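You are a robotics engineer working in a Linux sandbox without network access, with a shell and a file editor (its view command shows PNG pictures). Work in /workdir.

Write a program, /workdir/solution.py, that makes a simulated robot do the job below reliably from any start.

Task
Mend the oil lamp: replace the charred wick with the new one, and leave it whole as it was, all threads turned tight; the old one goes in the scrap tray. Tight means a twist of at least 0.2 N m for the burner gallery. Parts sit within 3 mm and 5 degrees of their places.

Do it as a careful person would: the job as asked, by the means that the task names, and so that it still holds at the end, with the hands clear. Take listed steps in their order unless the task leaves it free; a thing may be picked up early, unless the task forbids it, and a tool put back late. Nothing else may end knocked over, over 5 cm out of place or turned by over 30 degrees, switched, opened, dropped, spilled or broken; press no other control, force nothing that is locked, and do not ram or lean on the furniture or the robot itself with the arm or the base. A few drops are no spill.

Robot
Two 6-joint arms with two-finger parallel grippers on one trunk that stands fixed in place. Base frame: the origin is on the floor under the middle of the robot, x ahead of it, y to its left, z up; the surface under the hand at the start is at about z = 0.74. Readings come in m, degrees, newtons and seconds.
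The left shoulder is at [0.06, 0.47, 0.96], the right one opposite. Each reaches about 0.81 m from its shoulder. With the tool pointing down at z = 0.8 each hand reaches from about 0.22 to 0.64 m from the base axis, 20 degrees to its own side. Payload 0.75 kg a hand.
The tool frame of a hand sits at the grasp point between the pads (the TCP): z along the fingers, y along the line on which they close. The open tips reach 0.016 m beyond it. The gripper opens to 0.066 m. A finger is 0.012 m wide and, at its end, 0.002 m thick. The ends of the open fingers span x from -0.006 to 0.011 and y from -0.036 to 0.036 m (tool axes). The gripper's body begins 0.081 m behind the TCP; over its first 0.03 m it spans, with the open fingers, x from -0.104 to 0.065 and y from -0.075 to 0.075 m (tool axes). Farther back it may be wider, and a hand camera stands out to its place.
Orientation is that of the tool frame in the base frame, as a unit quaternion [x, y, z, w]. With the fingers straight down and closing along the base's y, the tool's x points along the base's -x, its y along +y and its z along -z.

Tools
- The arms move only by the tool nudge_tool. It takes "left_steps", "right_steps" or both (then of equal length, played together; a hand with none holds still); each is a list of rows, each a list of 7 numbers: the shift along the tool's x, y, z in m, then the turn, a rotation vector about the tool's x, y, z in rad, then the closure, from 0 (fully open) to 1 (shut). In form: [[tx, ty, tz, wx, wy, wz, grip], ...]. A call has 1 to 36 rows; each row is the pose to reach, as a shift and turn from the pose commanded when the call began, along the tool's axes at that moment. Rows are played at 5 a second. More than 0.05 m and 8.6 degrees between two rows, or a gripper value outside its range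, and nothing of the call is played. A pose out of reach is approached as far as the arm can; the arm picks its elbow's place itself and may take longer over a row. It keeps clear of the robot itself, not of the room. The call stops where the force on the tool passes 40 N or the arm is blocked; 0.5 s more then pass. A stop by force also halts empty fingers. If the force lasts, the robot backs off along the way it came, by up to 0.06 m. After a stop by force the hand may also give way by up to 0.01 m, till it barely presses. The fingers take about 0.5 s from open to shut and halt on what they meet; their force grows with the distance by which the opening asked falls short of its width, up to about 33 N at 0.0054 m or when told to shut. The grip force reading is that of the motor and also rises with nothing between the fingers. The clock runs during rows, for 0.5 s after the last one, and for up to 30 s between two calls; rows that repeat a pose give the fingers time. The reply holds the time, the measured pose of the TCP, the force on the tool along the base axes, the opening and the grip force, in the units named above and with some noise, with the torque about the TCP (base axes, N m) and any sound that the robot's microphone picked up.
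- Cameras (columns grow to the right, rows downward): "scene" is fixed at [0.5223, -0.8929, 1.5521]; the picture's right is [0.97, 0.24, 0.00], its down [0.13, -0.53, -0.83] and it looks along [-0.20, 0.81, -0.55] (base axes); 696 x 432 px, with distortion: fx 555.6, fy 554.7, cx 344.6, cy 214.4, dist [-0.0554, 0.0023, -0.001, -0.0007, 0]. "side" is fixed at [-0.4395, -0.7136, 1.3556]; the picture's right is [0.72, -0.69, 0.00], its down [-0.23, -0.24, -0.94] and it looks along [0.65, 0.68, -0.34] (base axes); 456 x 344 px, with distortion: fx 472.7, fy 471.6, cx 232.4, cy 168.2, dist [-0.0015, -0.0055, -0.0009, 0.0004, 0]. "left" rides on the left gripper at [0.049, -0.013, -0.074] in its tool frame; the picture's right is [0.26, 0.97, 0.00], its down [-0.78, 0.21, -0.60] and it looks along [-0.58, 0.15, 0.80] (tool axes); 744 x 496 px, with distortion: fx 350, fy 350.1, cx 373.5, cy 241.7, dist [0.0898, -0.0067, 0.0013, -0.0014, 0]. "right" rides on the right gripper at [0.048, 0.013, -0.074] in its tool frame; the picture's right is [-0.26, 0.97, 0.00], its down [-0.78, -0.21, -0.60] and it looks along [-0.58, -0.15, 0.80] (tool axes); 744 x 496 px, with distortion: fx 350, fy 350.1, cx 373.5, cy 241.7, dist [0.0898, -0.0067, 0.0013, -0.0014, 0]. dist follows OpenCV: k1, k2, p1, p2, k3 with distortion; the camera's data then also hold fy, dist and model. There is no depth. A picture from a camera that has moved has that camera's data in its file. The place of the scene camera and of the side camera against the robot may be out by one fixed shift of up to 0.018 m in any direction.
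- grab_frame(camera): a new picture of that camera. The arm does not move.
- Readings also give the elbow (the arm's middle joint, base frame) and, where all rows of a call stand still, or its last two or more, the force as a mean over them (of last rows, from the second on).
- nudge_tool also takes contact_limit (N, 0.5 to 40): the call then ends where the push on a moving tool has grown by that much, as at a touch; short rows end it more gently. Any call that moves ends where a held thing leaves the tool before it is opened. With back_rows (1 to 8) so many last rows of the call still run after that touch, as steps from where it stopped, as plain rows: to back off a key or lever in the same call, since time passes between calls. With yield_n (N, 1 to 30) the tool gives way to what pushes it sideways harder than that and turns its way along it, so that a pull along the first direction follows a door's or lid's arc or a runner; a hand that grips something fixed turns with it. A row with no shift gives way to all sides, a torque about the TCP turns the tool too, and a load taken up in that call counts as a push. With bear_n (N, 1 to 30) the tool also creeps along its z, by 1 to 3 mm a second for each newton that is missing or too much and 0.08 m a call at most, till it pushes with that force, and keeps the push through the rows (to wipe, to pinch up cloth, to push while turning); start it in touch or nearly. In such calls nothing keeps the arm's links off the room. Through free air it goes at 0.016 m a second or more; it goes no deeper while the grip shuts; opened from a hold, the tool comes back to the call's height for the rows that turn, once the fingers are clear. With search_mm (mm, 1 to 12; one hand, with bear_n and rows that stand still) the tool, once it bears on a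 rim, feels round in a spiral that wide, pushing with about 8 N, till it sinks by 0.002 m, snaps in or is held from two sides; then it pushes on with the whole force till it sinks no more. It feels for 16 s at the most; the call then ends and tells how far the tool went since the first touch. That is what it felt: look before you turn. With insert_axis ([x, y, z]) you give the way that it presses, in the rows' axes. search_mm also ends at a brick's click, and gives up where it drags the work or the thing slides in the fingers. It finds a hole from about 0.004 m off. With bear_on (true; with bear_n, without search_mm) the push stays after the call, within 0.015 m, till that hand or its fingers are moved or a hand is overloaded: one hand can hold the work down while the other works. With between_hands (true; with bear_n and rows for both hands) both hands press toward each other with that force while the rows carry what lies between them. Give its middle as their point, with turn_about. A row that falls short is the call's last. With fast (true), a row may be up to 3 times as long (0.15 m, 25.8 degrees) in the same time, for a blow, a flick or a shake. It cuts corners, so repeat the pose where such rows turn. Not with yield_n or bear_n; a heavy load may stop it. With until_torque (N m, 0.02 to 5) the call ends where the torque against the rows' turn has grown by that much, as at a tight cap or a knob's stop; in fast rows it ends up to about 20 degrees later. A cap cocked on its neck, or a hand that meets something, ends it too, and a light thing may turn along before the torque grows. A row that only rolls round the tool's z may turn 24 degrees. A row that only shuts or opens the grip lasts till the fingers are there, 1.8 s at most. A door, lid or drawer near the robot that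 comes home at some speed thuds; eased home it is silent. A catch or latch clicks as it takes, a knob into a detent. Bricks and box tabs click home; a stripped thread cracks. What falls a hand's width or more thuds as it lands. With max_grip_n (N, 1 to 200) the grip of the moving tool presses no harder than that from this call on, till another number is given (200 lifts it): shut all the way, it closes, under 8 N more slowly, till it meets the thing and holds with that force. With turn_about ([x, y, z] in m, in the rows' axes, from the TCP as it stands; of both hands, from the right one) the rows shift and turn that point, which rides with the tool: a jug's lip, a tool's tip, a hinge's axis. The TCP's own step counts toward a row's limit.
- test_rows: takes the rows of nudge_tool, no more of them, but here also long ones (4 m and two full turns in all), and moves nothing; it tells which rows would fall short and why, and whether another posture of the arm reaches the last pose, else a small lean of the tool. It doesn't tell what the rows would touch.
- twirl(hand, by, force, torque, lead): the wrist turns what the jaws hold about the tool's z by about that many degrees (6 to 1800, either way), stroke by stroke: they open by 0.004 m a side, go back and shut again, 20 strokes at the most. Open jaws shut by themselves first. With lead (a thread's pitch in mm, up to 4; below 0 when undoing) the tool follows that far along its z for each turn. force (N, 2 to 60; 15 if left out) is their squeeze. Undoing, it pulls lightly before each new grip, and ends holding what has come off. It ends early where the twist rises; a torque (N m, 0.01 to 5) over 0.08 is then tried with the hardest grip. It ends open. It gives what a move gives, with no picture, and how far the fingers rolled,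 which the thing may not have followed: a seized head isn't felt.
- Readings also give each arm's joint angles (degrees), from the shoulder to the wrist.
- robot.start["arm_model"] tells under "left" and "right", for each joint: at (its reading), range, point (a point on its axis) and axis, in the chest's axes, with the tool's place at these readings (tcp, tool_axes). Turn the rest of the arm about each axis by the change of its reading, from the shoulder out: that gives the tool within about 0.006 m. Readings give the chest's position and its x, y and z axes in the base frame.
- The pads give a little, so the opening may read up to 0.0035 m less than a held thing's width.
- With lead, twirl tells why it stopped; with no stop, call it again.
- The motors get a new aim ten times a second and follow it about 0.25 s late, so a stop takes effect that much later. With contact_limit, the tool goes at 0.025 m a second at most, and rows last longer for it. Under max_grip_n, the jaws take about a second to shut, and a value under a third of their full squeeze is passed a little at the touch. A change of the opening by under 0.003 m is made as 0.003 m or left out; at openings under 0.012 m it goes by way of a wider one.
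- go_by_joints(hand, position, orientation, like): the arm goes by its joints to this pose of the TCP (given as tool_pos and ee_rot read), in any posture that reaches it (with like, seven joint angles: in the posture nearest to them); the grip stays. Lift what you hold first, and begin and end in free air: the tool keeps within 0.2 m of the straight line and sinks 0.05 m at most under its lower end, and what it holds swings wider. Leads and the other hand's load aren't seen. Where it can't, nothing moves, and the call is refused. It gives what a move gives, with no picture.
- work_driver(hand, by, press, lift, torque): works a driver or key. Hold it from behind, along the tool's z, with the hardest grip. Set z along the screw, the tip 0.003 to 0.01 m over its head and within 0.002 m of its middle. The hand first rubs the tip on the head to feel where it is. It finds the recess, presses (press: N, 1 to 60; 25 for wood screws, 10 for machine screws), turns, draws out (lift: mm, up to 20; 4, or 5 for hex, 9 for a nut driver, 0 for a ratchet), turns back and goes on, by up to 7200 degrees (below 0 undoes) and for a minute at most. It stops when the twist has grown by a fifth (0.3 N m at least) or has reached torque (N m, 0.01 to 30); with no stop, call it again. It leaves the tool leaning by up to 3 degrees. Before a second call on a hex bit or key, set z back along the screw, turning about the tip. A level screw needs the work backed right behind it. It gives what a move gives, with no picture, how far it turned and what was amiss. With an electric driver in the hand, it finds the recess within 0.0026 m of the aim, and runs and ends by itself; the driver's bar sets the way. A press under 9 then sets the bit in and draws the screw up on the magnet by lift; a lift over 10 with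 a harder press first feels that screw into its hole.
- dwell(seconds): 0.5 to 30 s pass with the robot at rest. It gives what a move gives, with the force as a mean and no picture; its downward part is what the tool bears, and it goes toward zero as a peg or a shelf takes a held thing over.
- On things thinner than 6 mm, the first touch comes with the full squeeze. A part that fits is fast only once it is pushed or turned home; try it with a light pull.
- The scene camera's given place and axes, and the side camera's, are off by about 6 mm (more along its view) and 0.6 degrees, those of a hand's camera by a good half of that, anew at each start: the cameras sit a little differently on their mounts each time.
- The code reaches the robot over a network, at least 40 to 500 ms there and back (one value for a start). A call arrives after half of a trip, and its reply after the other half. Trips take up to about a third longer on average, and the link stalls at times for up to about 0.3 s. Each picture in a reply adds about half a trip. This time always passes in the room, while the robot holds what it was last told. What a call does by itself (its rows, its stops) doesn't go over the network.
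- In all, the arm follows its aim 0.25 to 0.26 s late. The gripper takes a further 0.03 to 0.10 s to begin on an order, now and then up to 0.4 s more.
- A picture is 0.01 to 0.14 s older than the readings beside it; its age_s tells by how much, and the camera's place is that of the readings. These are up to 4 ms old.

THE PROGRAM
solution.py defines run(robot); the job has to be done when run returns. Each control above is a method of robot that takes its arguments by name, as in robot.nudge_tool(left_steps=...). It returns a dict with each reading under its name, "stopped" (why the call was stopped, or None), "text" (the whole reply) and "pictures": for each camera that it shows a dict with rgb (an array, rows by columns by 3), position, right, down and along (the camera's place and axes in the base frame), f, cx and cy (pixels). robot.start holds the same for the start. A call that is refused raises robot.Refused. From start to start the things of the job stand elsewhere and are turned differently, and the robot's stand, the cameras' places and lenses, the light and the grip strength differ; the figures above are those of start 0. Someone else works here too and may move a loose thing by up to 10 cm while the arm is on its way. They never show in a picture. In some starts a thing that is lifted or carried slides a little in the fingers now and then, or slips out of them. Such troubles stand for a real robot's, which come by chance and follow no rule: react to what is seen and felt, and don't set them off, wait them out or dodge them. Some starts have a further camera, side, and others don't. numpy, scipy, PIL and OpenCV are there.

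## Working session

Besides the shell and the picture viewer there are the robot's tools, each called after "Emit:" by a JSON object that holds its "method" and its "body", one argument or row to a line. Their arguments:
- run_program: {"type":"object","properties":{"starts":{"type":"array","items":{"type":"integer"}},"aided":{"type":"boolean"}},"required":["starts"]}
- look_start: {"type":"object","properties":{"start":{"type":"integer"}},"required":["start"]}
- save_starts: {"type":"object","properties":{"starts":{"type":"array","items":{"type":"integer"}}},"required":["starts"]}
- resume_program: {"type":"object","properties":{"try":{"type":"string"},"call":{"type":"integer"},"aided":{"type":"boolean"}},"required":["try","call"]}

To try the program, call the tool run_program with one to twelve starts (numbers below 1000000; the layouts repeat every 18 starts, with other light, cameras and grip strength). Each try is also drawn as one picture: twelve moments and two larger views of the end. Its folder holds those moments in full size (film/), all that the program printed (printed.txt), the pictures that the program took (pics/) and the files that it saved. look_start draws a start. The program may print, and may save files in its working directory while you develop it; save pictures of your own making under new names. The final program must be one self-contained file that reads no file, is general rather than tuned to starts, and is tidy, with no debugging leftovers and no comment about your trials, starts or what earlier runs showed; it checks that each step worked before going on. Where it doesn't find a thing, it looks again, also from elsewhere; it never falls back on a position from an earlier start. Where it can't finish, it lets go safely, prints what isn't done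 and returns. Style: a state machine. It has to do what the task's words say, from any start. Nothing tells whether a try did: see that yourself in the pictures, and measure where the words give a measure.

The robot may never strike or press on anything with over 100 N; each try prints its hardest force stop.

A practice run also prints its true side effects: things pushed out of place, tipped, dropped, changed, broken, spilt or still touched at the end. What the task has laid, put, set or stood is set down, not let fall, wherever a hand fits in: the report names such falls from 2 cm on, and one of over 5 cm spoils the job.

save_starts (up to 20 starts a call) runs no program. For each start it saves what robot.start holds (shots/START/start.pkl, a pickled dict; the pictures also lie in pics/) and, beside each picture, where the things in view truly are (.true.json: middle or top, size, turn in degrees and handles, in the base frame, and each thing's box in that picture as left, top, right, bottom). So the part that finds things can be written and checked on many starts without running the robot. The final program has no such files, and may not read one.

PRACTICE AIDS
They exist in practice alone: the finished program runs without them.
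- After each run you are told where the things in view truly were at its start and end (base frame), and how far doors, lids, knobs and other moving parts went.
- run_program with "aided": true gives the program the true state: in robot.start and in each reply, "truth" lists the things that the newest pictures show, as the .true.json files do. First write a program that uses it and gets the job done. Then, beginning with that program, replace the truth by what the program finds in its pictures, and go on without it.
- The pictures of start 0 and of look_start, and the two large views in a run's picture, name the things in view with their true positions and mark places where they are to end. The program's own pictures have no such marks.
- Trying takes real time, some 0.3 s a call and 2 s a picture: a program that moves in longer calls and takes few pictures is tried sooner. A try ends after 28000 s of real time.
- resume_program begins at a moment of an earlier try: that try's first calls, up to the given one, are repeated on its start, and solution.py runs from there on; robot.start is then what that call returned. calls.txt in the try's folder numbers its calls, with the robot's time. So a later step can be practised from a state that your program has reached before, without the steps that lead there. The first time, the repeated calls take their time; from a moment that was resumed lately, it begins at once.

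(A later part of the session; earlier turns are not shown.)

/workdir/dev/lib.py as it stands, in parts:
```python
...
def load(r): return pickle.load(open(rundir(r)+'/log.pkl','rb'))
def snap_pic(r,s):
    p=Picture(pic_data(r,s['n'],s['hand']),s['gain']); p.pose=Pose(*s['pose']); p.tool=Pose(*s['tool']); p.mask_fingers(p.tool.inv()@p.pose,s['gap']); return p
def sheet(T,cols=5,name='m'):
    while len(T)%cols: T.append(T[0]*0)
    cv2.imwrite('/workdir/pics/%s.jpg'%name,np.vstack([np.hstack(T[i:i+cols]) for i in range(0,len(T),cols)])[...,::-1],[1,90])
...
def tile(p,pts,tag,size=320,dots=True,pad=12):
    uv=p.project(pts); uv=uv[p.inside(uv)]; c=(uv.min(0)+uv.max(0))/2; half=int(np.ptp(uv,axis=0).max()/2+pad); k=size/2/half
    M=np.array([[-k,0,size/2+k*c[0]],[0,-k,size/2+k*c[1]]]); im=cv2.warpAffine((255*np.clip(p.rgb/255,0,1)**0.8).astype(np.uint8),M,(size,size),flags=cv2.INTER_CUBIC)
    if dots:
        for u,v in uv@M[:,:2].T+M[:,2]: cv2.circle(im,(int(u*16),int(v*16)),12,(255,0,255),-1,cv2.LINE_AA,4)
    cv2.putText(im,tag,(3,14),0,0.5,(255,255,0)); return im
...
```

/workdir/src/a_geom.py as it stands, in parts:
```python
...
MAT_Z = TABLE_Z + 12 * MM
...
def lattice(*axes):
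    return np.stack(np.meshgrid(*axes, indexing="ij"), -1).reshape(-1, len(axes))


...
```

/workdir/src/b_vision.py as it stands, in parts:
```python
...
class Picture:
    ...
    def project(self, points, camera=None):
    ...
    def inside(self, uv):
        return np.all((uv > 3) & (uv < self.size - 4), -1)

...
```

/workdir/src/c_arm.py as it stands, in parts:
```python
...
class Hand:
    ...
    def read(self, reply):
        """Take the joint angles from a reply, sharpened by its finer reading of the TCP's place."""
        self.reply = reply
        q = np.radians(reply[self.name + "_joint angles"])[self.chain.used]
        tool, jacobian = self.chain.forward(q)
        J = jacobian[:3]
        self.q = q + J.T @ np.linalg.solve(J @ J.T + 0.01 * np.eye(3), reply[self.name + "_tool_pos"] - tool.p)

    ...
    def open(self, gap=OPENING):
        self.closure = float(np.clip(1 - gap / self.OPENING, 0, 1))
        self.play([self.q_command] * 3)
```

Emit:
{"method": "run_program", "body": {
  "starts": [23,24,25,26,27,28,29,30,31,32],
  "aided": true
}}

```text
start 23: the program crashed; ended at 242 s after 117 calls; force stops 0; side effects: lamp gallery is still touched; picture: runs/025_start23/film.png
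truly, at the start (base frame, m): new wick middle [0.338, 0.0, 0.772], turned -61.0 degrees; wick tube middle [0.36, 0.125, 0.862], turned -90.0 degrees; flame spreader middle [0.36, 0.125, 0.882], turned -90.0 degrees; lamp chimney middle [0.36, 0.125, 0.926], turned -90.0 degrees; burner gallery middle [0.36, 0.125, 0.856], turned -90.0 degrees; charred wick middle [0.36, 0.125, 0.864], turned -90.0 degrees; lamp scrap top [0.39, -0.125, 0.756], turned -90.0 degrees; oil lamp middle [0.36, 0.125, 0.816], turned -90.0 degrees; scrap tray middle [0.39, -0.125, 0.761], turned -90.0 degrees; parts board middle [0.32, 0.125, 0.746], turned -90.0 degrees; leaflet middle [0.593, 0.027, 0.873], turned -92.0 degrees
truly, at the end (base frame, m): new wick middle [0.271, 0.184, 0.772], turned -168.0 degrees; wick tube middle [0.36, 0.125, 0.862], turned -90.0 degrees; flame spreader middle [0.359, 0.125, 0.882], turned -90.0 degrees; lamp chimney middle [0.281, 0.349, 0.822], turned -72.0 degrees; burner gallery middle [0.36, 0.126, 0.929], turned 26.0 degrees; charred wick middle [0.36, 0.125, 0.864], turned -90.0 degrees; lamp scrap top [0.39, -0.125, 0.756], turned -90.0 degrees; oil lamp middle [0.36, 0.125, 0.816], turned -90.0 degrees; parts board middle [0.32, 0.125, 0.746], turned -90.0 degrees; leaflet middle [0.593, 0.027, 0.873], turned -92.0 degrees; scrap tray middle [0.39, -0.125, 0.761], turned -90.0 degrees
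new wick from [259.00 206.00 864.00] -> [271.00 184.00 772.00] tilt 0 fresh True
chimney from [277.00 373.00 820.00] -> [281.00 349.00 822.00] tilt 0 fresh True
calls 117 time 242.3 cpu 15
Traceback (most recent call last):
  File "solution.py", line 1787, in run
    try: JOB=Job(SPY); JOB.run()
                       ~~~~~~~^^
  File "solution.py", line 1809, in _exp
    d=unit((way[-1].p-h.pose.p)*[1,1,0]); h.move(*way); play=h.play
            ~~~^^^^
TypeError: 'NoneType' object is not subscriptable

start 24: the program ran to its end; ended at 142 s after 72 calls; force stops 0; side effects: none; picture: runs/025_start24/film.png
truly, at the start (base frame, m): new wick middle [0.333, -0.087, 0.772], turned -158.0 degrees; wick tube middle [0.41, 0.025, 0.862], turned -90.0 degrees; flame spreader middle [0.41, 0.025, 0.882], turned -90.0 degrees; lamp chimney middle [0.41, 0.025, 0.926], turned -90.0 degrees; burner gallery middle [0.41, 0.025, 0.856], turned -90.0 degrees; charred wick middle [0.41, 0.025, 0.864], turned -90.0 degrees; lamp scrap top [0.347, -0.216, 0.756], turned -18.0 degrees; scrap tray middle [0.347, -0.216, 0.761], turned -18.0 degrees; oil lamp middle [0.41, 0.025, 0.816], turned -90.0 degrees; parts board middle [0.37, 0.025, 0.746], turned -90.0 degrees
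truly, at the end (base frame, m): new wick middle [0.434, 0.211, 0.769], turned 119.0 degrees; wick tube middle [0.41, 0.025, 0.862], turned -90.0 degrees; flame spreader middle [0.41, 0.025, 0.882], turned -90.0 degrees; lamp chimney middle [0.411, 0.025, 0.926], turned -89.0 degrees; burner gallery middle [0.41, 0.025, 0.856], turned -90.0 degrees; charred wick middle [0.41, 0.025, 0.864], turned -90.0 degrees; lamp scrap top [0.347, -0.216, 0.756], turned -18.0 degrees; oil lamp middle [0.41, 0.025, 0.816], turned -90.0 degrees; parts board middle [0.37, 0.025, 0.746], turned -90.0 degrees; leaflet middle [0.64, 0.088, 0.873], turned -92.0 degrees; scrap tray middle [0.347, -0.216, 0.761], turned -18.0 degrees
new wick from [434.00 214.00 858.00] -> [434.00 211.00 769.00] tilt 99 fresh True
chimney from [408.00  30.00 929.00] -> [411.00  25.00 926.00] tilt 0 fresh True
calls 72 time 141.7 cpu 17

start 25: the program ran to its end; ended at 59 s after 25 calls; force stops 0; side effects: none; picture: runs/025_start25/film.png
truly, at the start (base frame, m): new wick middle [0.395, 0.001, 0.772], turned 20.0 degrees; wick tube middle [0.36, 0.125, 0.862], turned -90.0 degrees; flame spreader middle [0.36, 0.125, 0.882], turned -90.0 degrees; lamp chimney middle [0.36, 0.125, 0.926], turned -90.0 degrees; burner gallery middle [0.36, 0.125, 0.856], turned -90.0 degrees; charred wick middle [0.36, 0.125, 0.864], turned -90.0 degrees; lamp scrap top [0.39, -0.125, 0.756], turned -90.0 degrees; scrap tray middle [0.39, -0.125, 0.761], turned -90.0 degrees; oil lamp middle [0.36, 0.125, 0.816], turned -90.0 degrees; parts board middle [0.32, 0.125, 0.746], turned -90.0 degrees; leaflet middle [0.595, 0.1, 0.873], turned -88.0 degrees
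truly, at the end (base frame, m): new wick middle [0.264, 0.287, 0.772], turned -78.0 degrees; wick tube middle [0.36, 0.125, 0.862], turned -90.0 degrees; flame spreader middle [0.36, 0.125, 0.882], turned -90.0 degrees; lamp chimney middle [0.36, 0.125, 0.926], turned -90.0 degrees; burner gallery middle [0.36, 0.125, 0.856], turned -90.0 degrees; charred wick middle [0.36, 0.125, 0.864], turned -90.0 degrees; lamp scrap top [0.39, -0.125, 0.756], turned -90.0 degrees; oil lamp middle [0.36, 0.125, 0.816], turned -90.0 degrees; parts board middle [0.32, 0.125, 0.746], turned -90.0 degrees; leaflet middle [0.595, 0.1, 0.873], turned -88.0 degrees; scrap tray middle [0.39, -0.125, 0.761], turned -90.0 degrees
new wick TROUBLE call 25 the left arm was stopped: stopped in row 34 (left hand): the held thing left the
calls 25 time 58.5 cpu 9

start 26: the program ran to its end; ended at 141 s after 68 calls; force stops 0; side effects: none; picture: runs/025_start26/film.png
truly, at the start (base frame, m): new wick middle [0.36, 0.025, 0.772], turned -90.0 degrees; wick tube middle [0.41, 0.175, 0.862], turned -90.0 degrees; flame spreader middle [0.41, 0.175, 0.882], turned -90.0 degrees; lamp chimney middle [0.41, 0.175, 0.926], turned -90.0 degrees; burner gallery middle [0.41, 0.175, 0.856], turned -90.0 degrees; charred wick middle [0.41, 0.175, 0.864], turned -90.0 degrees; lamp scrap top [0.44, -0.075, 0.756], turned -90.0 degrees; oil lamp middle [0.41, 0.175, 0.816], turned -90.0 degrees; scrap tray middle [0.44, -0.075, 0.761], turned -90.0 degrees; parts board middle [0.37, 0.175, 0.746], turned -90.0 degrees; leaflet middle [0.647, 0.093, 0.873], turned -91.0 degrees
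truly, at the end (base frame, m): new wick middle [0.445, 0.329, 0.772], turned -59.0 degrees; wick tube middle [0.41, 0.175, 0.862], turned -90.0 degrees; flame spreader middle [0.41, 0.175, 0.882], turned -90.0 degrees; lamp chimney middle [0.41, 0.176, 0.926], turned -89.0 degrees; burner gallery middle [0.41, 0.175, 0.856], turned -90.0 degrees; charred wick middle [0.41, 0.175, 0.864], turned -90.0 degrees; lamp scrap top [0.44, -0.075, 0.756], turned -90.0 degrees; oil lamp middle [0.41, 0.175, 0.816], turned -90.0 degrees; parts board middle [0.37, 0.175, 0.746], turned -90.0 degrees; leaflet middle [0.647, 0.093, 0.873], turned -91.0 degrees; scrap tray middle [0.44, -0.075, 0.761], turned -90.0 degrees
new wick from [435.00 330.00 824.00] -> [445.00 329.00 772.00] tilt 0 fresh True
chimney from [399.00 173.00 920.00] -> [410.00 176.00 926.00] tilt 0 fresh True
calls 68 time 140.5 cpu 14

start 27: the program ran to its end; ended at 48 s after 18 calls; force stops 0; side effects: none; picture: runs/025_start27/film.png
truly, at the start (base frame, m): new wick middle [0.304, 0.014, 0.772], turned 165.0 degrees; wick tube middle [0.36, 0.125, 0.862], turned -90.0 degrees; flame spreader middle [0.36, 0.125, 0.882], turned -90.0 degrees; lamp chimney middle [0.36, 0.125, 0.926], turned -90.0 degrees; burner gallery middle [0.36, 0.125, 0.856], turned -90.0 degrees; charred wick middle [0.36, 0.125, 0.864], turned -90.0 degrees; lamp scrap top [0.355, -0.108, 0.756], turned -43.0 degrees; scrap tray middle [0.355, -0.108, 0.761], turned -43.0 degrees; oil lamp middle [0.36, 0.125, 0.816], turned -90.0 degrees; parts board middle [0.32, 0.125, 0.746], turned -90.0 degrees; leaflet middle [0.593, 0.09, 0.873], turned -91.0 degrees
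truly, at the end (base frame, m): new wick middle [0.304, 0.014, 0.772], turned 165.0 degrees; wick tube middle [0.36, 0.125, 0.862], turned -90.0 degrees; flame spreader middle [0.36, 0.125, 0.882], turned -90.0 degrees; lamp chimney middle [0.36, 0.125, 0.926], turned -90.0 degrees; burner gallery middle [0.36, 0.125, 0.856], turned -90.0 degrees; charred wick middle [0.36, 0.125, 0.864], turned -90.0 degrees; lamp scrap top [0.355, -0.108, 0.756], turned -43.0 degrees; oil lamp middle [0.36, 0.125, 0.816], turned -90.0 degrees; parts board middle [0.32, 0.125, 0.746], turned -90.0 degrees; leaflet middle [0.593, 0.09, 0.873], turned -91.0 degrees; scrap tray middle [0.355, -0.108, 0.761], turned -43.0 degrees
new wick TROUBLE call 18 the new wick is not where it was
calls 18 time 46.4 cpu 9

start 28: the program ran to its end; ended at 147 s after 75 calls; force stops 0; side effects: none; picture: runs/025_start28/film.png
truly, at the start (base frame, m): new wick middle [0.281, 0.016, 0.772], turned 125.0 degrees; wick tube middle [0.36, 0.125, 0.862], turned -90.0 degrees; flame spreader middle [0.36, 0.125, 0.882], turned -90.0 degrees; lamp chimney middle [0.36, 0.125, 0.926], turned -90.0 degrees; burner gallery middle [0.36, 0.125, 0.856], turned -90.0 degrees; charred wick middle [0.36, 0.125, 0.864], turned -90.0 degrees; lamp scrap top [0.39, -0.125, 0.756], turned -90.0 degrees; oil lamp middle [0.36, 0.125, 0.816], turned -90.0 degrees; scrap tray middle [0.39, -0.125, 0.761], turned -90.0 degrees; parts board middle [0.32, 0.125, 0.746], turned -90.0 degrees; leaflet middle [0.585, 0.063, 0.873], turned -89.0 degrees
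truly, at the end (base frame, m): new wick middle [0.345, 0.024, 0.769], turned 124.0 degrees; wick tube middle [0.361, 0.126, 0.862], turned -90.0 degrees; flame spreader middle [0.36, 0.125, 0.882], turned -90.0 degrees; lamp chimney middle [0.36, 0.124, 0.926], turned -87.0 degrees; burner gallery middle [0.36, 0.125, 0.856], turned -90.0 degrees; charred wick middle [0.361, 0.126, 0.864], turned -91.0 degrees; lamp scrap top [0.39, -0.125, 0.756], turned -90.0 degrees; oil lamp middle [0.36, 0.125, 0.816], turned -90.0 degrees; parts board middle [0.32, 0.125, 0.746], turned -90.0 degrees; leaflet middle [0.585, 0.063, 0.873], turned -89.0 degrees; scrap tray middle [0.39, -0.125, 0.761], turned -90.0 degrees
new wick from [359.00  15.00 869.00] -> [345.00  24.00 769.00] tilt 99 fresh True
chimney from [364.00 127.00 931.00] -> [360.00 124.00 926.00] tilt 0 fresh True
calls 75 time 146.2 cpu 14

start 29: the program ran to its end; ended at 505 s after 224 calls; force stops 0; side effects: lamp wick old was dropped, not set down; picture: runs/025_start29/film.png
truly, at the start (base frame, m): new wick middle [0.337, 0.012, 0.772], turned -130.0 degrees; wick tube middle [0.41, 0.125, 0.862], turned -90.0 degrees; flame spreader middle [0.41, 0.125, 0.882], turned -90.0 degrees; lamp chimney middle [0.41, 0.125, 0.926], turned -90.0 degrees; burner gallery middle [0.41, 0.125, 0.856], turned -90.0 degrees; charred wick middle [0.41, 0.125, 0.864], turned -90.0 degrees; lamp scrap top [0.356, -0.104, 0.756], turned 65.0 degrees; scrap tray middle [0.356, -0.104, 0.761], turned 65.0 degrees; oil lamp middle [0.41, 0.125, 0.816], turned -90.0 degrees; parts board middle [0.37, 0.125, 0.746], turned -90.0 degrees
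truly, at the end (base frame, m): new wick middle [0.283, 0.35, 0.772], turned -132.0 degrees; wick tube middle [0.425, 0.269, 0.767], turned -60.0 degrees; flame spreader middle [0.321, 0.066, 0.764], turned -152.0 degrees; lamp chimney middle [0.213, -0.049, 0.774], turned 20.0 degrees; burner gallery middle [0.353, 0.326, 0.768], turned 47.0 degrees; charred wick middle [0.365, -0.018, 0.772], turned -90.0 degrees; lamp scrap top [0.356, -0.104, 0.756], turned 65.0 degrees; oil lamp middle [0.41, 0.126, 0.816], turned -90.0 degrees; scrap tray middle [0.356, -0.104, 0.761], turned 65.0 degrees; parts board middle [0.37, 0.125, 0.746], turned -90.0 degrees; leaflet middle [0.647, 0.099, 0.873], turned -93.0 degrees
new wick from [283.00 366.00 812.00] -> [283.00 350.00 772.00] tilt 0 fresh True
chimney from [250.00  30.00 838.00] -> [213.00 -49.00 774.00] tilt 104 fresh True
burner gallery from [356.00 351.00 840.00] -> [353.00 326.00 768.00] tilt 0 fresh True
flame spreader from [315.00  31.00 832.00] -> [321.00  66.00 764.00] tilt 74 fresh True
wick tube from [430.00 305.00 846.00] -> [425.00 269.00 767.00] tilt 0 fresh True
charred wick from [344.00 -27.00 845.00] -> [365.00 -18.00 772.00] tilt 0 fresh True
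calls 224 time 504.1 cpu 27

start 30: the program ran to its end; ended at 445 s after 220 calls; force stops 0; side effects: none; picture: runs/025_start30/film.png
truly, at the start (base frame, m): new wick middle [0.289, -0.011, 0.772], turned -152.0 degrees; wick tube middle [0.36, 0.125, 0.862], turned -90.0 degrees; flame spreader middle [0.36, 0.125, 0.882], turned -90.0 degrees; lamp chimney middle [0.36, 0.125, 0.926], turned -90.0 degrees; burner gallery middle [0.36, 0.125, 0.856], turned -90.0 degrees; charred wick middle [0.36, 0.125, 0.864], turned -90.0 degrees; lamp scrap top [0.39, -0.125, 0.756], turned -90.0 degrees; scrap tray middle [0.39, -0.125, 0.761], turned -90.0 degrees; oil lamp middle [0.36, 0.125, 0.816], turned -90.0 degrees; parts board middle [0.32, 0.125, 0.746], turned -90.0 degrees; leaflet middle [0.589, 0.136, 0.873], turned -92.0 degrees
truly, at the end (base frame, m): new wick middle [0.233, 0.094, 0.772], turned 100.0 degrees; wick tube middle [0.351, 0.311, 0.771], turned -163.0 degrees; flame spreader middle [0.332, 0.268, 0.764], turned -71.0 degrees; lamp chimney middle [0.382, -0.016, 0.822], turned -99.0 degrees; burner gallery middle [0.279, 0.189, 0.768], turned 3.0 degrees; charred wick middle [0.385, 0.267, 0.772], turned -118.0 degrees; lamp scrap top [0.39, -0.125, 0.756], turned -90.0 degrees; oil lamp middle [0.361, 0.129, 0.816], turned -86.0 degrees; parts board middle [0.32, 0.125, 0.746], turned -90.0 degrees; leaflet middle [0.589, 0.136, 0.873], turned -92.0 degrees; scrap tray middle [0.39, -0.125, 0.761], turned -90.0 degrees
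new wick from [219.00 120.00 820.00] -> [233.00  93.00 772.00] tilt 0 fresh True
chimney from [378.00 -37.00 808.00] -> [382.00 -16.00 822.00] tilt 0 fresh True
burner gallery from [266.00 211.00 805.00] -> [279.00 189.00 768.00] tilt 0 fresh True
flame spreader from [322.00 304.00 808.00] -> [327.00 289.00 768.00] tilt 0 fresh True
wick tube from [309.00 363.00 846.00] -> [351.00 311.00 771.00] tilt 98 fresh True
charred wick from [399.00 288.00 840.00] -> [385.00 267.00 772.00] tilt 0 fresh True
calls 220 time 444.9 cpu 28

start 31: the program crashed; ended at 248 s after 124 calls; force stops 0; side effects: lamp gallery is still touched; picture: runs/025_start31/film.png
truly, at the start (base frame, m): new wick middle [0.338, -0.011, 0.772], turned -99.0 degrees; wick tube middle [0.36, 0.125, 0.862], turned -90.0 degrees; flame spreader middle [0.36, 0.125, 0.882], turned -90.0 degrees; lamp chimney middle [0.36, 0.125, 0.926], turned -90.0 degrees; burner gallery middle [0.36, 0.125, 0.856], turned -90.0 degrees; charred wick middle [0.36, 0.125, 0.864], turned -90.0 degrees; lamp scrap top [0.39, -0.125, 0.756], turned -90.0 degrees; oil lamp middle [0.36, 0.125, 0.816], turned -90.0 degrees; scrap tray middle [0.39, -0.125, 0.761], turned -90.0 degrees; parts board middle [0.32, 0.125, 0.746], turned -90.0 degrees; leaflet middle [0.593, 0.177, 0.873], turned -92.0 degrees
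truly, at the end (base frame, m): new wick middle [0.37, 0.223, 0.772], turned -107.0 degrees; wick tube middle [0.359, 0.124, 0.862], turned -90.0 degrees; flame spreader middle [0.359, 0.124, 0.882], turned -90.0 degrees; lamp chimney middle [0.271, 0.233, 0.822], turned -94.0 degrees; burner gallery middle [0.358, 0.126, 0.931], turned 31.0 degrees; charred wick middle [0.359, 0.124, 0.864], turned -90.0 degrees; lamp scrap top [0.39, -0.125, 0.756], turned -90.0 degrees; oil lamp middle [0.359, 0.125, 0.816], turned -90.0 degrees; parts board middle [0.32, 0.125, 0.746], turned -90.0 degrees; leaflet middle [0.593, 0.177, 0.873], turned -92.0 degrees; scrap tray middle [0.39, -0.125, 0.761], turned -90.0 degrees
new wick from [368.00 246.00 835.00] -> [370.00 223.00 772.00] tilt 0 fresh True
chimney from [259.00 246.00 838.00] -> [271.00 233.00 822.00] tilt 0 fresh True
calls 124 time 247.4 cpu 16
Traceback (most recent call last):
  File "solution.py", line 1787, in run
    try: JOB=Job(SPY); JOB.run()
                       ~~~~~~~^^
  File "solution.py", line 1809, in _exp
    d=unit((way[-1].p-h.pose.p)*[1,1,0]); h.move(*way); play=h.play
            ~~~^^^^
TypeError: 'NoneType' object is not subscriptable

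start 32: the program crashed; ended at 249 s after 125 calls; force stops 0; side effects: lamp gallery is still touched; lamp chimney is still touched; picture: runs/025_start32/film.png
truly, at the start (base frame, m): new wick middle [0.395, -0.025, 0.772], turned 18.0 degrees; wick tube middle [0.41, 0.125, 0.862], turned -90.0 degrees; flame spreader middle [0.41, 0.125, 0.882], turned -90.0 degrees; lamp chimney middle [0.41, 0.125, 0.926], turned -90.0 degrees; burner gallery middle [0.41, 0.125, 0.856], turned -90.0 degrees; charred wick middle [0.41, 0.125, 0.864], turned -90.0 degrees; lamp scrap top [0.44, -0.125, 0.756], turned -90.0 degrees; oil lamp middle [0.41, 0.125, 0.816], turned -90.0 degrees; parts board middle [0.37, 0.125, 0.746], turned -90.0 degrees; scrap tray middle [0.44, -0.125, 0.761], turned -90.0 degrees; leaflet middle [0.648, 0.141, 0.873], turned -89.0 degrees
truly, at the end (base frame, m): new wick middle [0.26, 0.347, 0.772], turned 14.0 degrees; wick tube middle [0.409, 0.127, 0.862], turned -89.0 degrees; flame spreader middle [0.41, 0.127, 0.882], turned -88.0 degrees; lamp chimney middle [0.239, -0.001, 0.81], turned -115.0 degrees; burner gallery middle [0.408, 0.125, 0.928], turned 12.0 degrees; charred wick middle [0.409, 0.127, 0.864], turned -89.0 degrees; lamp scrap top [0.44, -0.125, 0.756], turned -90.0 degrees; oil lamp middle [0.41, 0.126, 0.816], turned -90.0 degrees; parts board middle [0.37, 0.125, 0.746], turned -90.0 degrees; leaflet middle [0.648, 0.141, 0.873], turned -89.0 degrees; scrap tray middle [0.44, -0.125, 0.761], turned -90.0 degrees
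new wick from [251.00 371.00 818.00] -> [260.00 346.00 772.00] tilt 0 fresh True
chimney from [303.00 -30.00 852.00] -> [239.00  -2.00 810.00] tilt 56 fresh True
calls 125 time 249.2 cpu 18
Traceback (most recent call last):
  File "solution.py", line 1787, in run
    try: JOB=Job(SPY); JOB.run()
                       ~~~~~~~^^
  File "solution.py", line 1809, in _exp
    d=unit((way[-1].p-h.pose.p)*[1,1,0]); h.move(*way); play=h.play
            ~~~^^^^
TypeError: 'NoneType' object is not subscriptable
```

```bash
cd /workdir && W=210 dev/lg 025_start27 12 99; for s in 23 31 32; do W=220 dev/lg 025_start$s 100 999 | grep fit | tail -2; done; W=200 dev/lg 025_start25 16 99
```

```text
 12 28 cal ok mat 213/244 lamp 193/230 sur 1 dlamp [-0.15 0.07] local [0.07 0.05 0.12] lamp-mat [40.16 -0.01] n 1 err 
 12 28 spot scrap tray False False
 13 34 go z 215.4 off [-0.00 0.37 5.36] 0.56 W [2.39 -5.22 1.66 0.10 0.07 0.04] gap 65.9 
 14 34 cal ok mat 159/160 lamp 93/101 sur 1 dlamp [-0.23 -0.01] local [0.06 0.01 -0.02] lamp-mat [40.18 0.11] n 1 err 
 14 34 spot scrap tray True [356.00 -112.00 752.00]
 14 34 fit new wick q 0.00 d [0.00 0.00 0.00] axis [0.00 0.00] rel lamp [55.83 -62.08 0.00] err [111.83 48.92 0.00] tilt 0
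 14 34 fit new wick q 0.51 d [0.77 -0.31 0.00] axis [0.00 0.00] rel lamp [19.61 66.61 0.00] err [75.61 177.61 0.00] tilt 0
 14 34 fit new wick q 0.34 d [0.20 -1.11 0.01] axis [0.00 -0.03] rel lamp [-65.96 -63.19 0.01] err [-9.96 47.81 0.01] tilt 0
 14 34 fit new wick q 0.38 d [-1.28 -0.73 -0.00] axis [0.01 0.01] rel lamp [64.56 -84.82 -0.00] err [120.56 26.18 -0.00] tilt 0
 14 34 spot new wick True [382.77 187.69 752.00]
 14 34 == grasp new wick left lean -28 -> mat
 16 46 go z 69.2 off [-1.49 0.83 -0.82] 0.39 W [0.95 -0.70 1.73 0.04 0.10 -0.06] gap 65.9 
 17 46 cal ok mat 31/31 lamp 103/129 sur 1 dlamp [0.04 -0.31] local [0.09 -0.02 -0.18] lamp-mat [40.15 0.10] n 1 err 
 17 46 fit new wick q 0.19 d [2.99 -0.65 0.02] axis [-0.03 -0.06] rel lamp [22.65 65.95 0.02] err [78.65 176.95 0.02] tilt 0
 17 46 fit new wick q 0.24 d [0.30 0.12 0.19] axis [0.03 0.01] rel lamp [32.09 108.34 0.19] err [88.09 219.34 0.19] tilt 0
 17 46 fit new wick q 0.23 d [0.46 -3.10 -0.03] axis [-0.00 0.05] rel lamp [73.25 102.12 -0.03] err [129.25 213.12 -0.03] tilt 0
 17 46 fit new wick q 0.21 d [0.31 0.24 0.05] axis [-0.06 0.08] rel lamp [58.10 86.46 0.05] err [114.10 197.46 0.05] tilt 0
 17 46 fit new wick q 0.19 d [2.24 3.70 -0.08] axis [-0.02 0.04] rel lamp [72.04 20.92 -0.08] err [128.04 131.92 -0.08] tilt 0
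 17 46 spot new wick False False
 17 46 !! Trouble('the new wick is not where it was')
 18 46 WHERE [('new wick', 304, 14, 772, 0), ('wick tube', 360, 125, 862, 0), ('flame spreader', 360, 125, 882, 0), ('lamp chimney', 360, 125, 926, 0), ('burner gallery', 360, 125, 856, 0), ('charred wick', 360
117 242 fit burner gallery q 0.73 d [-0.10 1.35 -0.38] axis [-0.42 -0.19] rel lamp [0.06 0.58 160.15] in tool [1.10 -0.23 17.34] err [0.06 -0.42 0.15] tilt 0
117 242 fit burner gallery q 0.73 d [-0.08 1.35 -0.39] axis [-0.49 -0.23] rel lamp [0.08 0.59 160.15] in tool [1.09 -0.21 17.35] err [0.08 -0.41 0.15] tilt 0
124 247 fit burner gallery q 0.74 d [-0.04 0.72 0.21] axis [-0.21 0.44] rel lamp [-0.56 1.25 162.21] in tool [0.47 -0.66 18.08] err [0.44 0.25 0.21] tilt 1
124 247 fit burner gallery q 0.75 d [-0.04 0.71 0.20] axis [-0.19 0.51] rel lamp [-0.56 1.24 162.20] in tool [0.46 -0.67 18.09] err [0.44 0.24 0.20] tilt 1
125 249 fit burner gallery q 0.74 d [0.28 0.25 -1.00] axis [0.43 -1.45] rel lamp [-1.46 -0.65 159.61] in tool [-0.16 0.10 17.60] err [0.54 0.35 1.61] tilt 2
125 249 fit burner gallery q 0.75 d [0.25 0.32 -0.96] axis [0.40 -1.85] rel lamp [-1.49 -0.58 159.66] in tool [-0.09 0.14 17.56] err [0.51 0.42 1.66] tilt 2
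 16 38 cal ok mat 74/80 lamp 0/0 sur 0 dlamp [-0.06 -0.03] local [0.03 0.01 0.01] lamp-mat [40.18 -0.01] n 1 err 
 16 38 fit new wick q 0.78 d [0.19 0.72 -0.17] axis [0.04 0.00] rel lamp [33.37 -124.20 -0.15] err [-1.63 -0.20 -0.15] tilt 0
 18 41 go z 69.8 off [-0.70 0.70 -0.10] 0.25 W [3.50 -5.72 -1.06 0.09 0.01 -0.01] gap 45.0 
 19 43 go z 57.6 off [-0.23 0.12 -0.22] 0.16 W [1.17 -1.34 1.59 0.08 0.09 0.01] gap 45.0 
 20 45 go z 44.9 off [0.70 -0.47 -0.88] 0.06 W [1.33 -1.50 1.74 0.08 0.02 0.00] gap 45.0 
 21 46 go z 33.0 off [-0.11 -0.25 -0.80] 0.27 W [0.90 -1.68 1.44 0.05 0.05 0.01] gap 45.0 
 21 46 lower -> False
 22 48 shut gap 27.2 grip 33.1 W [3.02 -4.65 9.37 0.29 0.31 -0.01]
 22 48 == lift new wick left lean 0 -> mat
 23 50 go z 47.0 off [0.50 0.15 0.30] 0.12 W [-0.21 0.67 -2.59 -0.08 -0.06 -0.02] gap 27.2 
 24 50 cal ok mat 43/51 lamp 0/0 sur 0 dlamp [0.07 -0.02] local [-0.07 0.00 -0.06] lamp-mat [40.18 -0.01] n 1 err 
 24 50 fit new wick q 0.71 d [0.17 0.40 -0.06] axis [0.63 -0.19] rel lamp [33.25 -125.05 14.75] in tool [1.79 0.37 31.93] err [-1.75 -0.05 -0.25] tilt 0
 24 50 fit new wick q 0.72 d [0.16 0.40 -0.14] axis [0.74 -0.28] rel lamp [33.24 -125.05 14.67] in tool [1.80 0.36 32.01] err [-1.76 -0.05 -0.33] tilt 0
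 25 58 [nudge_tool] stopped in row 34 (left hand): the held thing left the tool; the commanded pose is now the measured one ['heard: thud', 'stopped in row 34 (left hand): the held thing left the tool
```

```bash
cd /workdir && cat > dev/views.py <<'E'
exec(open('/workdir/dev/lib.py').read())
TN={'chimney':'lamp chimney'}
def views(prefixes=('024','025')):
    for pre in prefixes:
        for d in sorted(glob.glob('/workdir/runs/%s*'%pre)):
            r=os.path.basename(d); S,log,st=load(r); last={}
            for s in S:
                last.update(s['truth'])
                if s['tag'].startswith('view '): n=s['tag'][5:]; yield r,s,n,last[TN.get(n,n)],dict(last)
E
python3 - <<'E'
exec(open('/workdir/dev/views.py').read())
T=[]
for r,s,n,t,_ in views():
    if n=='chimney' and t['tilt']>3 and t['centre'][2]>0:
        p=snap_pic(r,s); im=(255*np.clip(p.rgb/255,0,1)**0.8).astype(np.uint8)[::-1,::-1].copy(); cv2.putText(im,'%s %d'%(r,s['n']),(3,14),0,0.5,(255,255,0)); T.append(im)
sheet(T,2); print(len(T))
E
```

```text
8
```

View /workdir/pics/m.jpg

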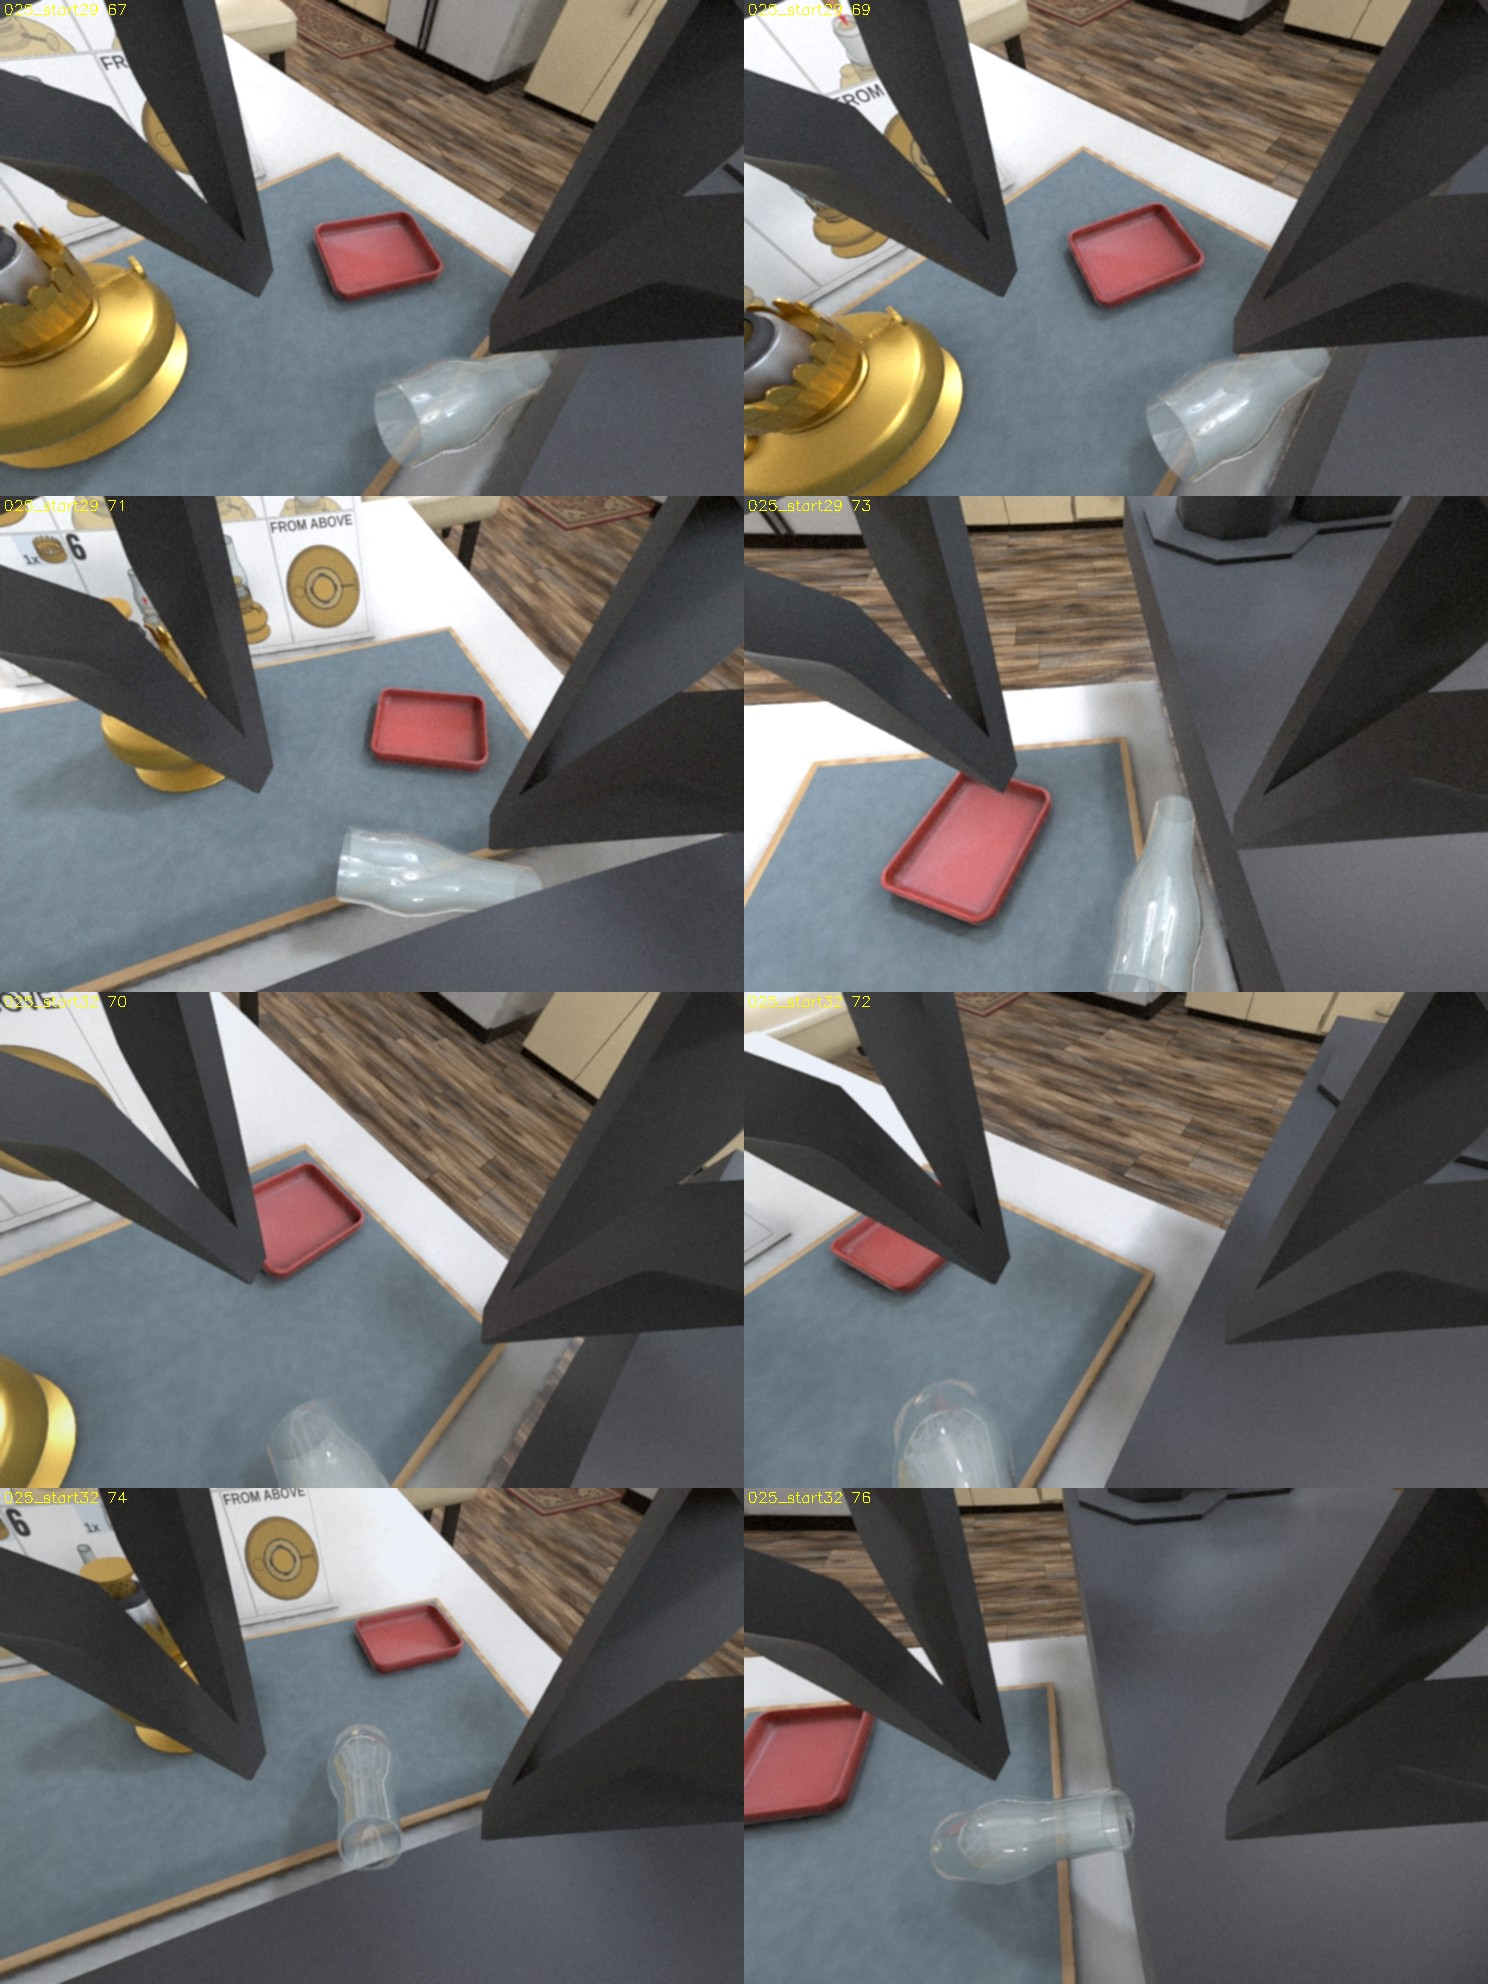

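```bash
cd /workdir && python3 - <<'E'
exec(open('/workdir/dev/views.py').read())
T=[]; seen=set()
for r,s,n,t,L in views():
    if n!='chimney' and (t['tilt']>3 or (n,) not in seen or (n,r) in seen):
        if t['tilt']<=3: seen.add((n,)); seen.add((n,r))
        p=snap_pic(r,s); c=np.array(t['centre'])+s['things']['lamp'][0]-np.r_[L['oil lamp']['centre'][:2],MAT_Z]
        pts=c+lattice([-.03,.03],[-.03,.03],[0])
        if p.inside(p.project(c)): T.append(tile(p,pts,'%s %d t%d'%(r[-2:],s['n'],t['tilt']),200,False))
sheet(T,8); print(len(T))
E
```

```text
48
```

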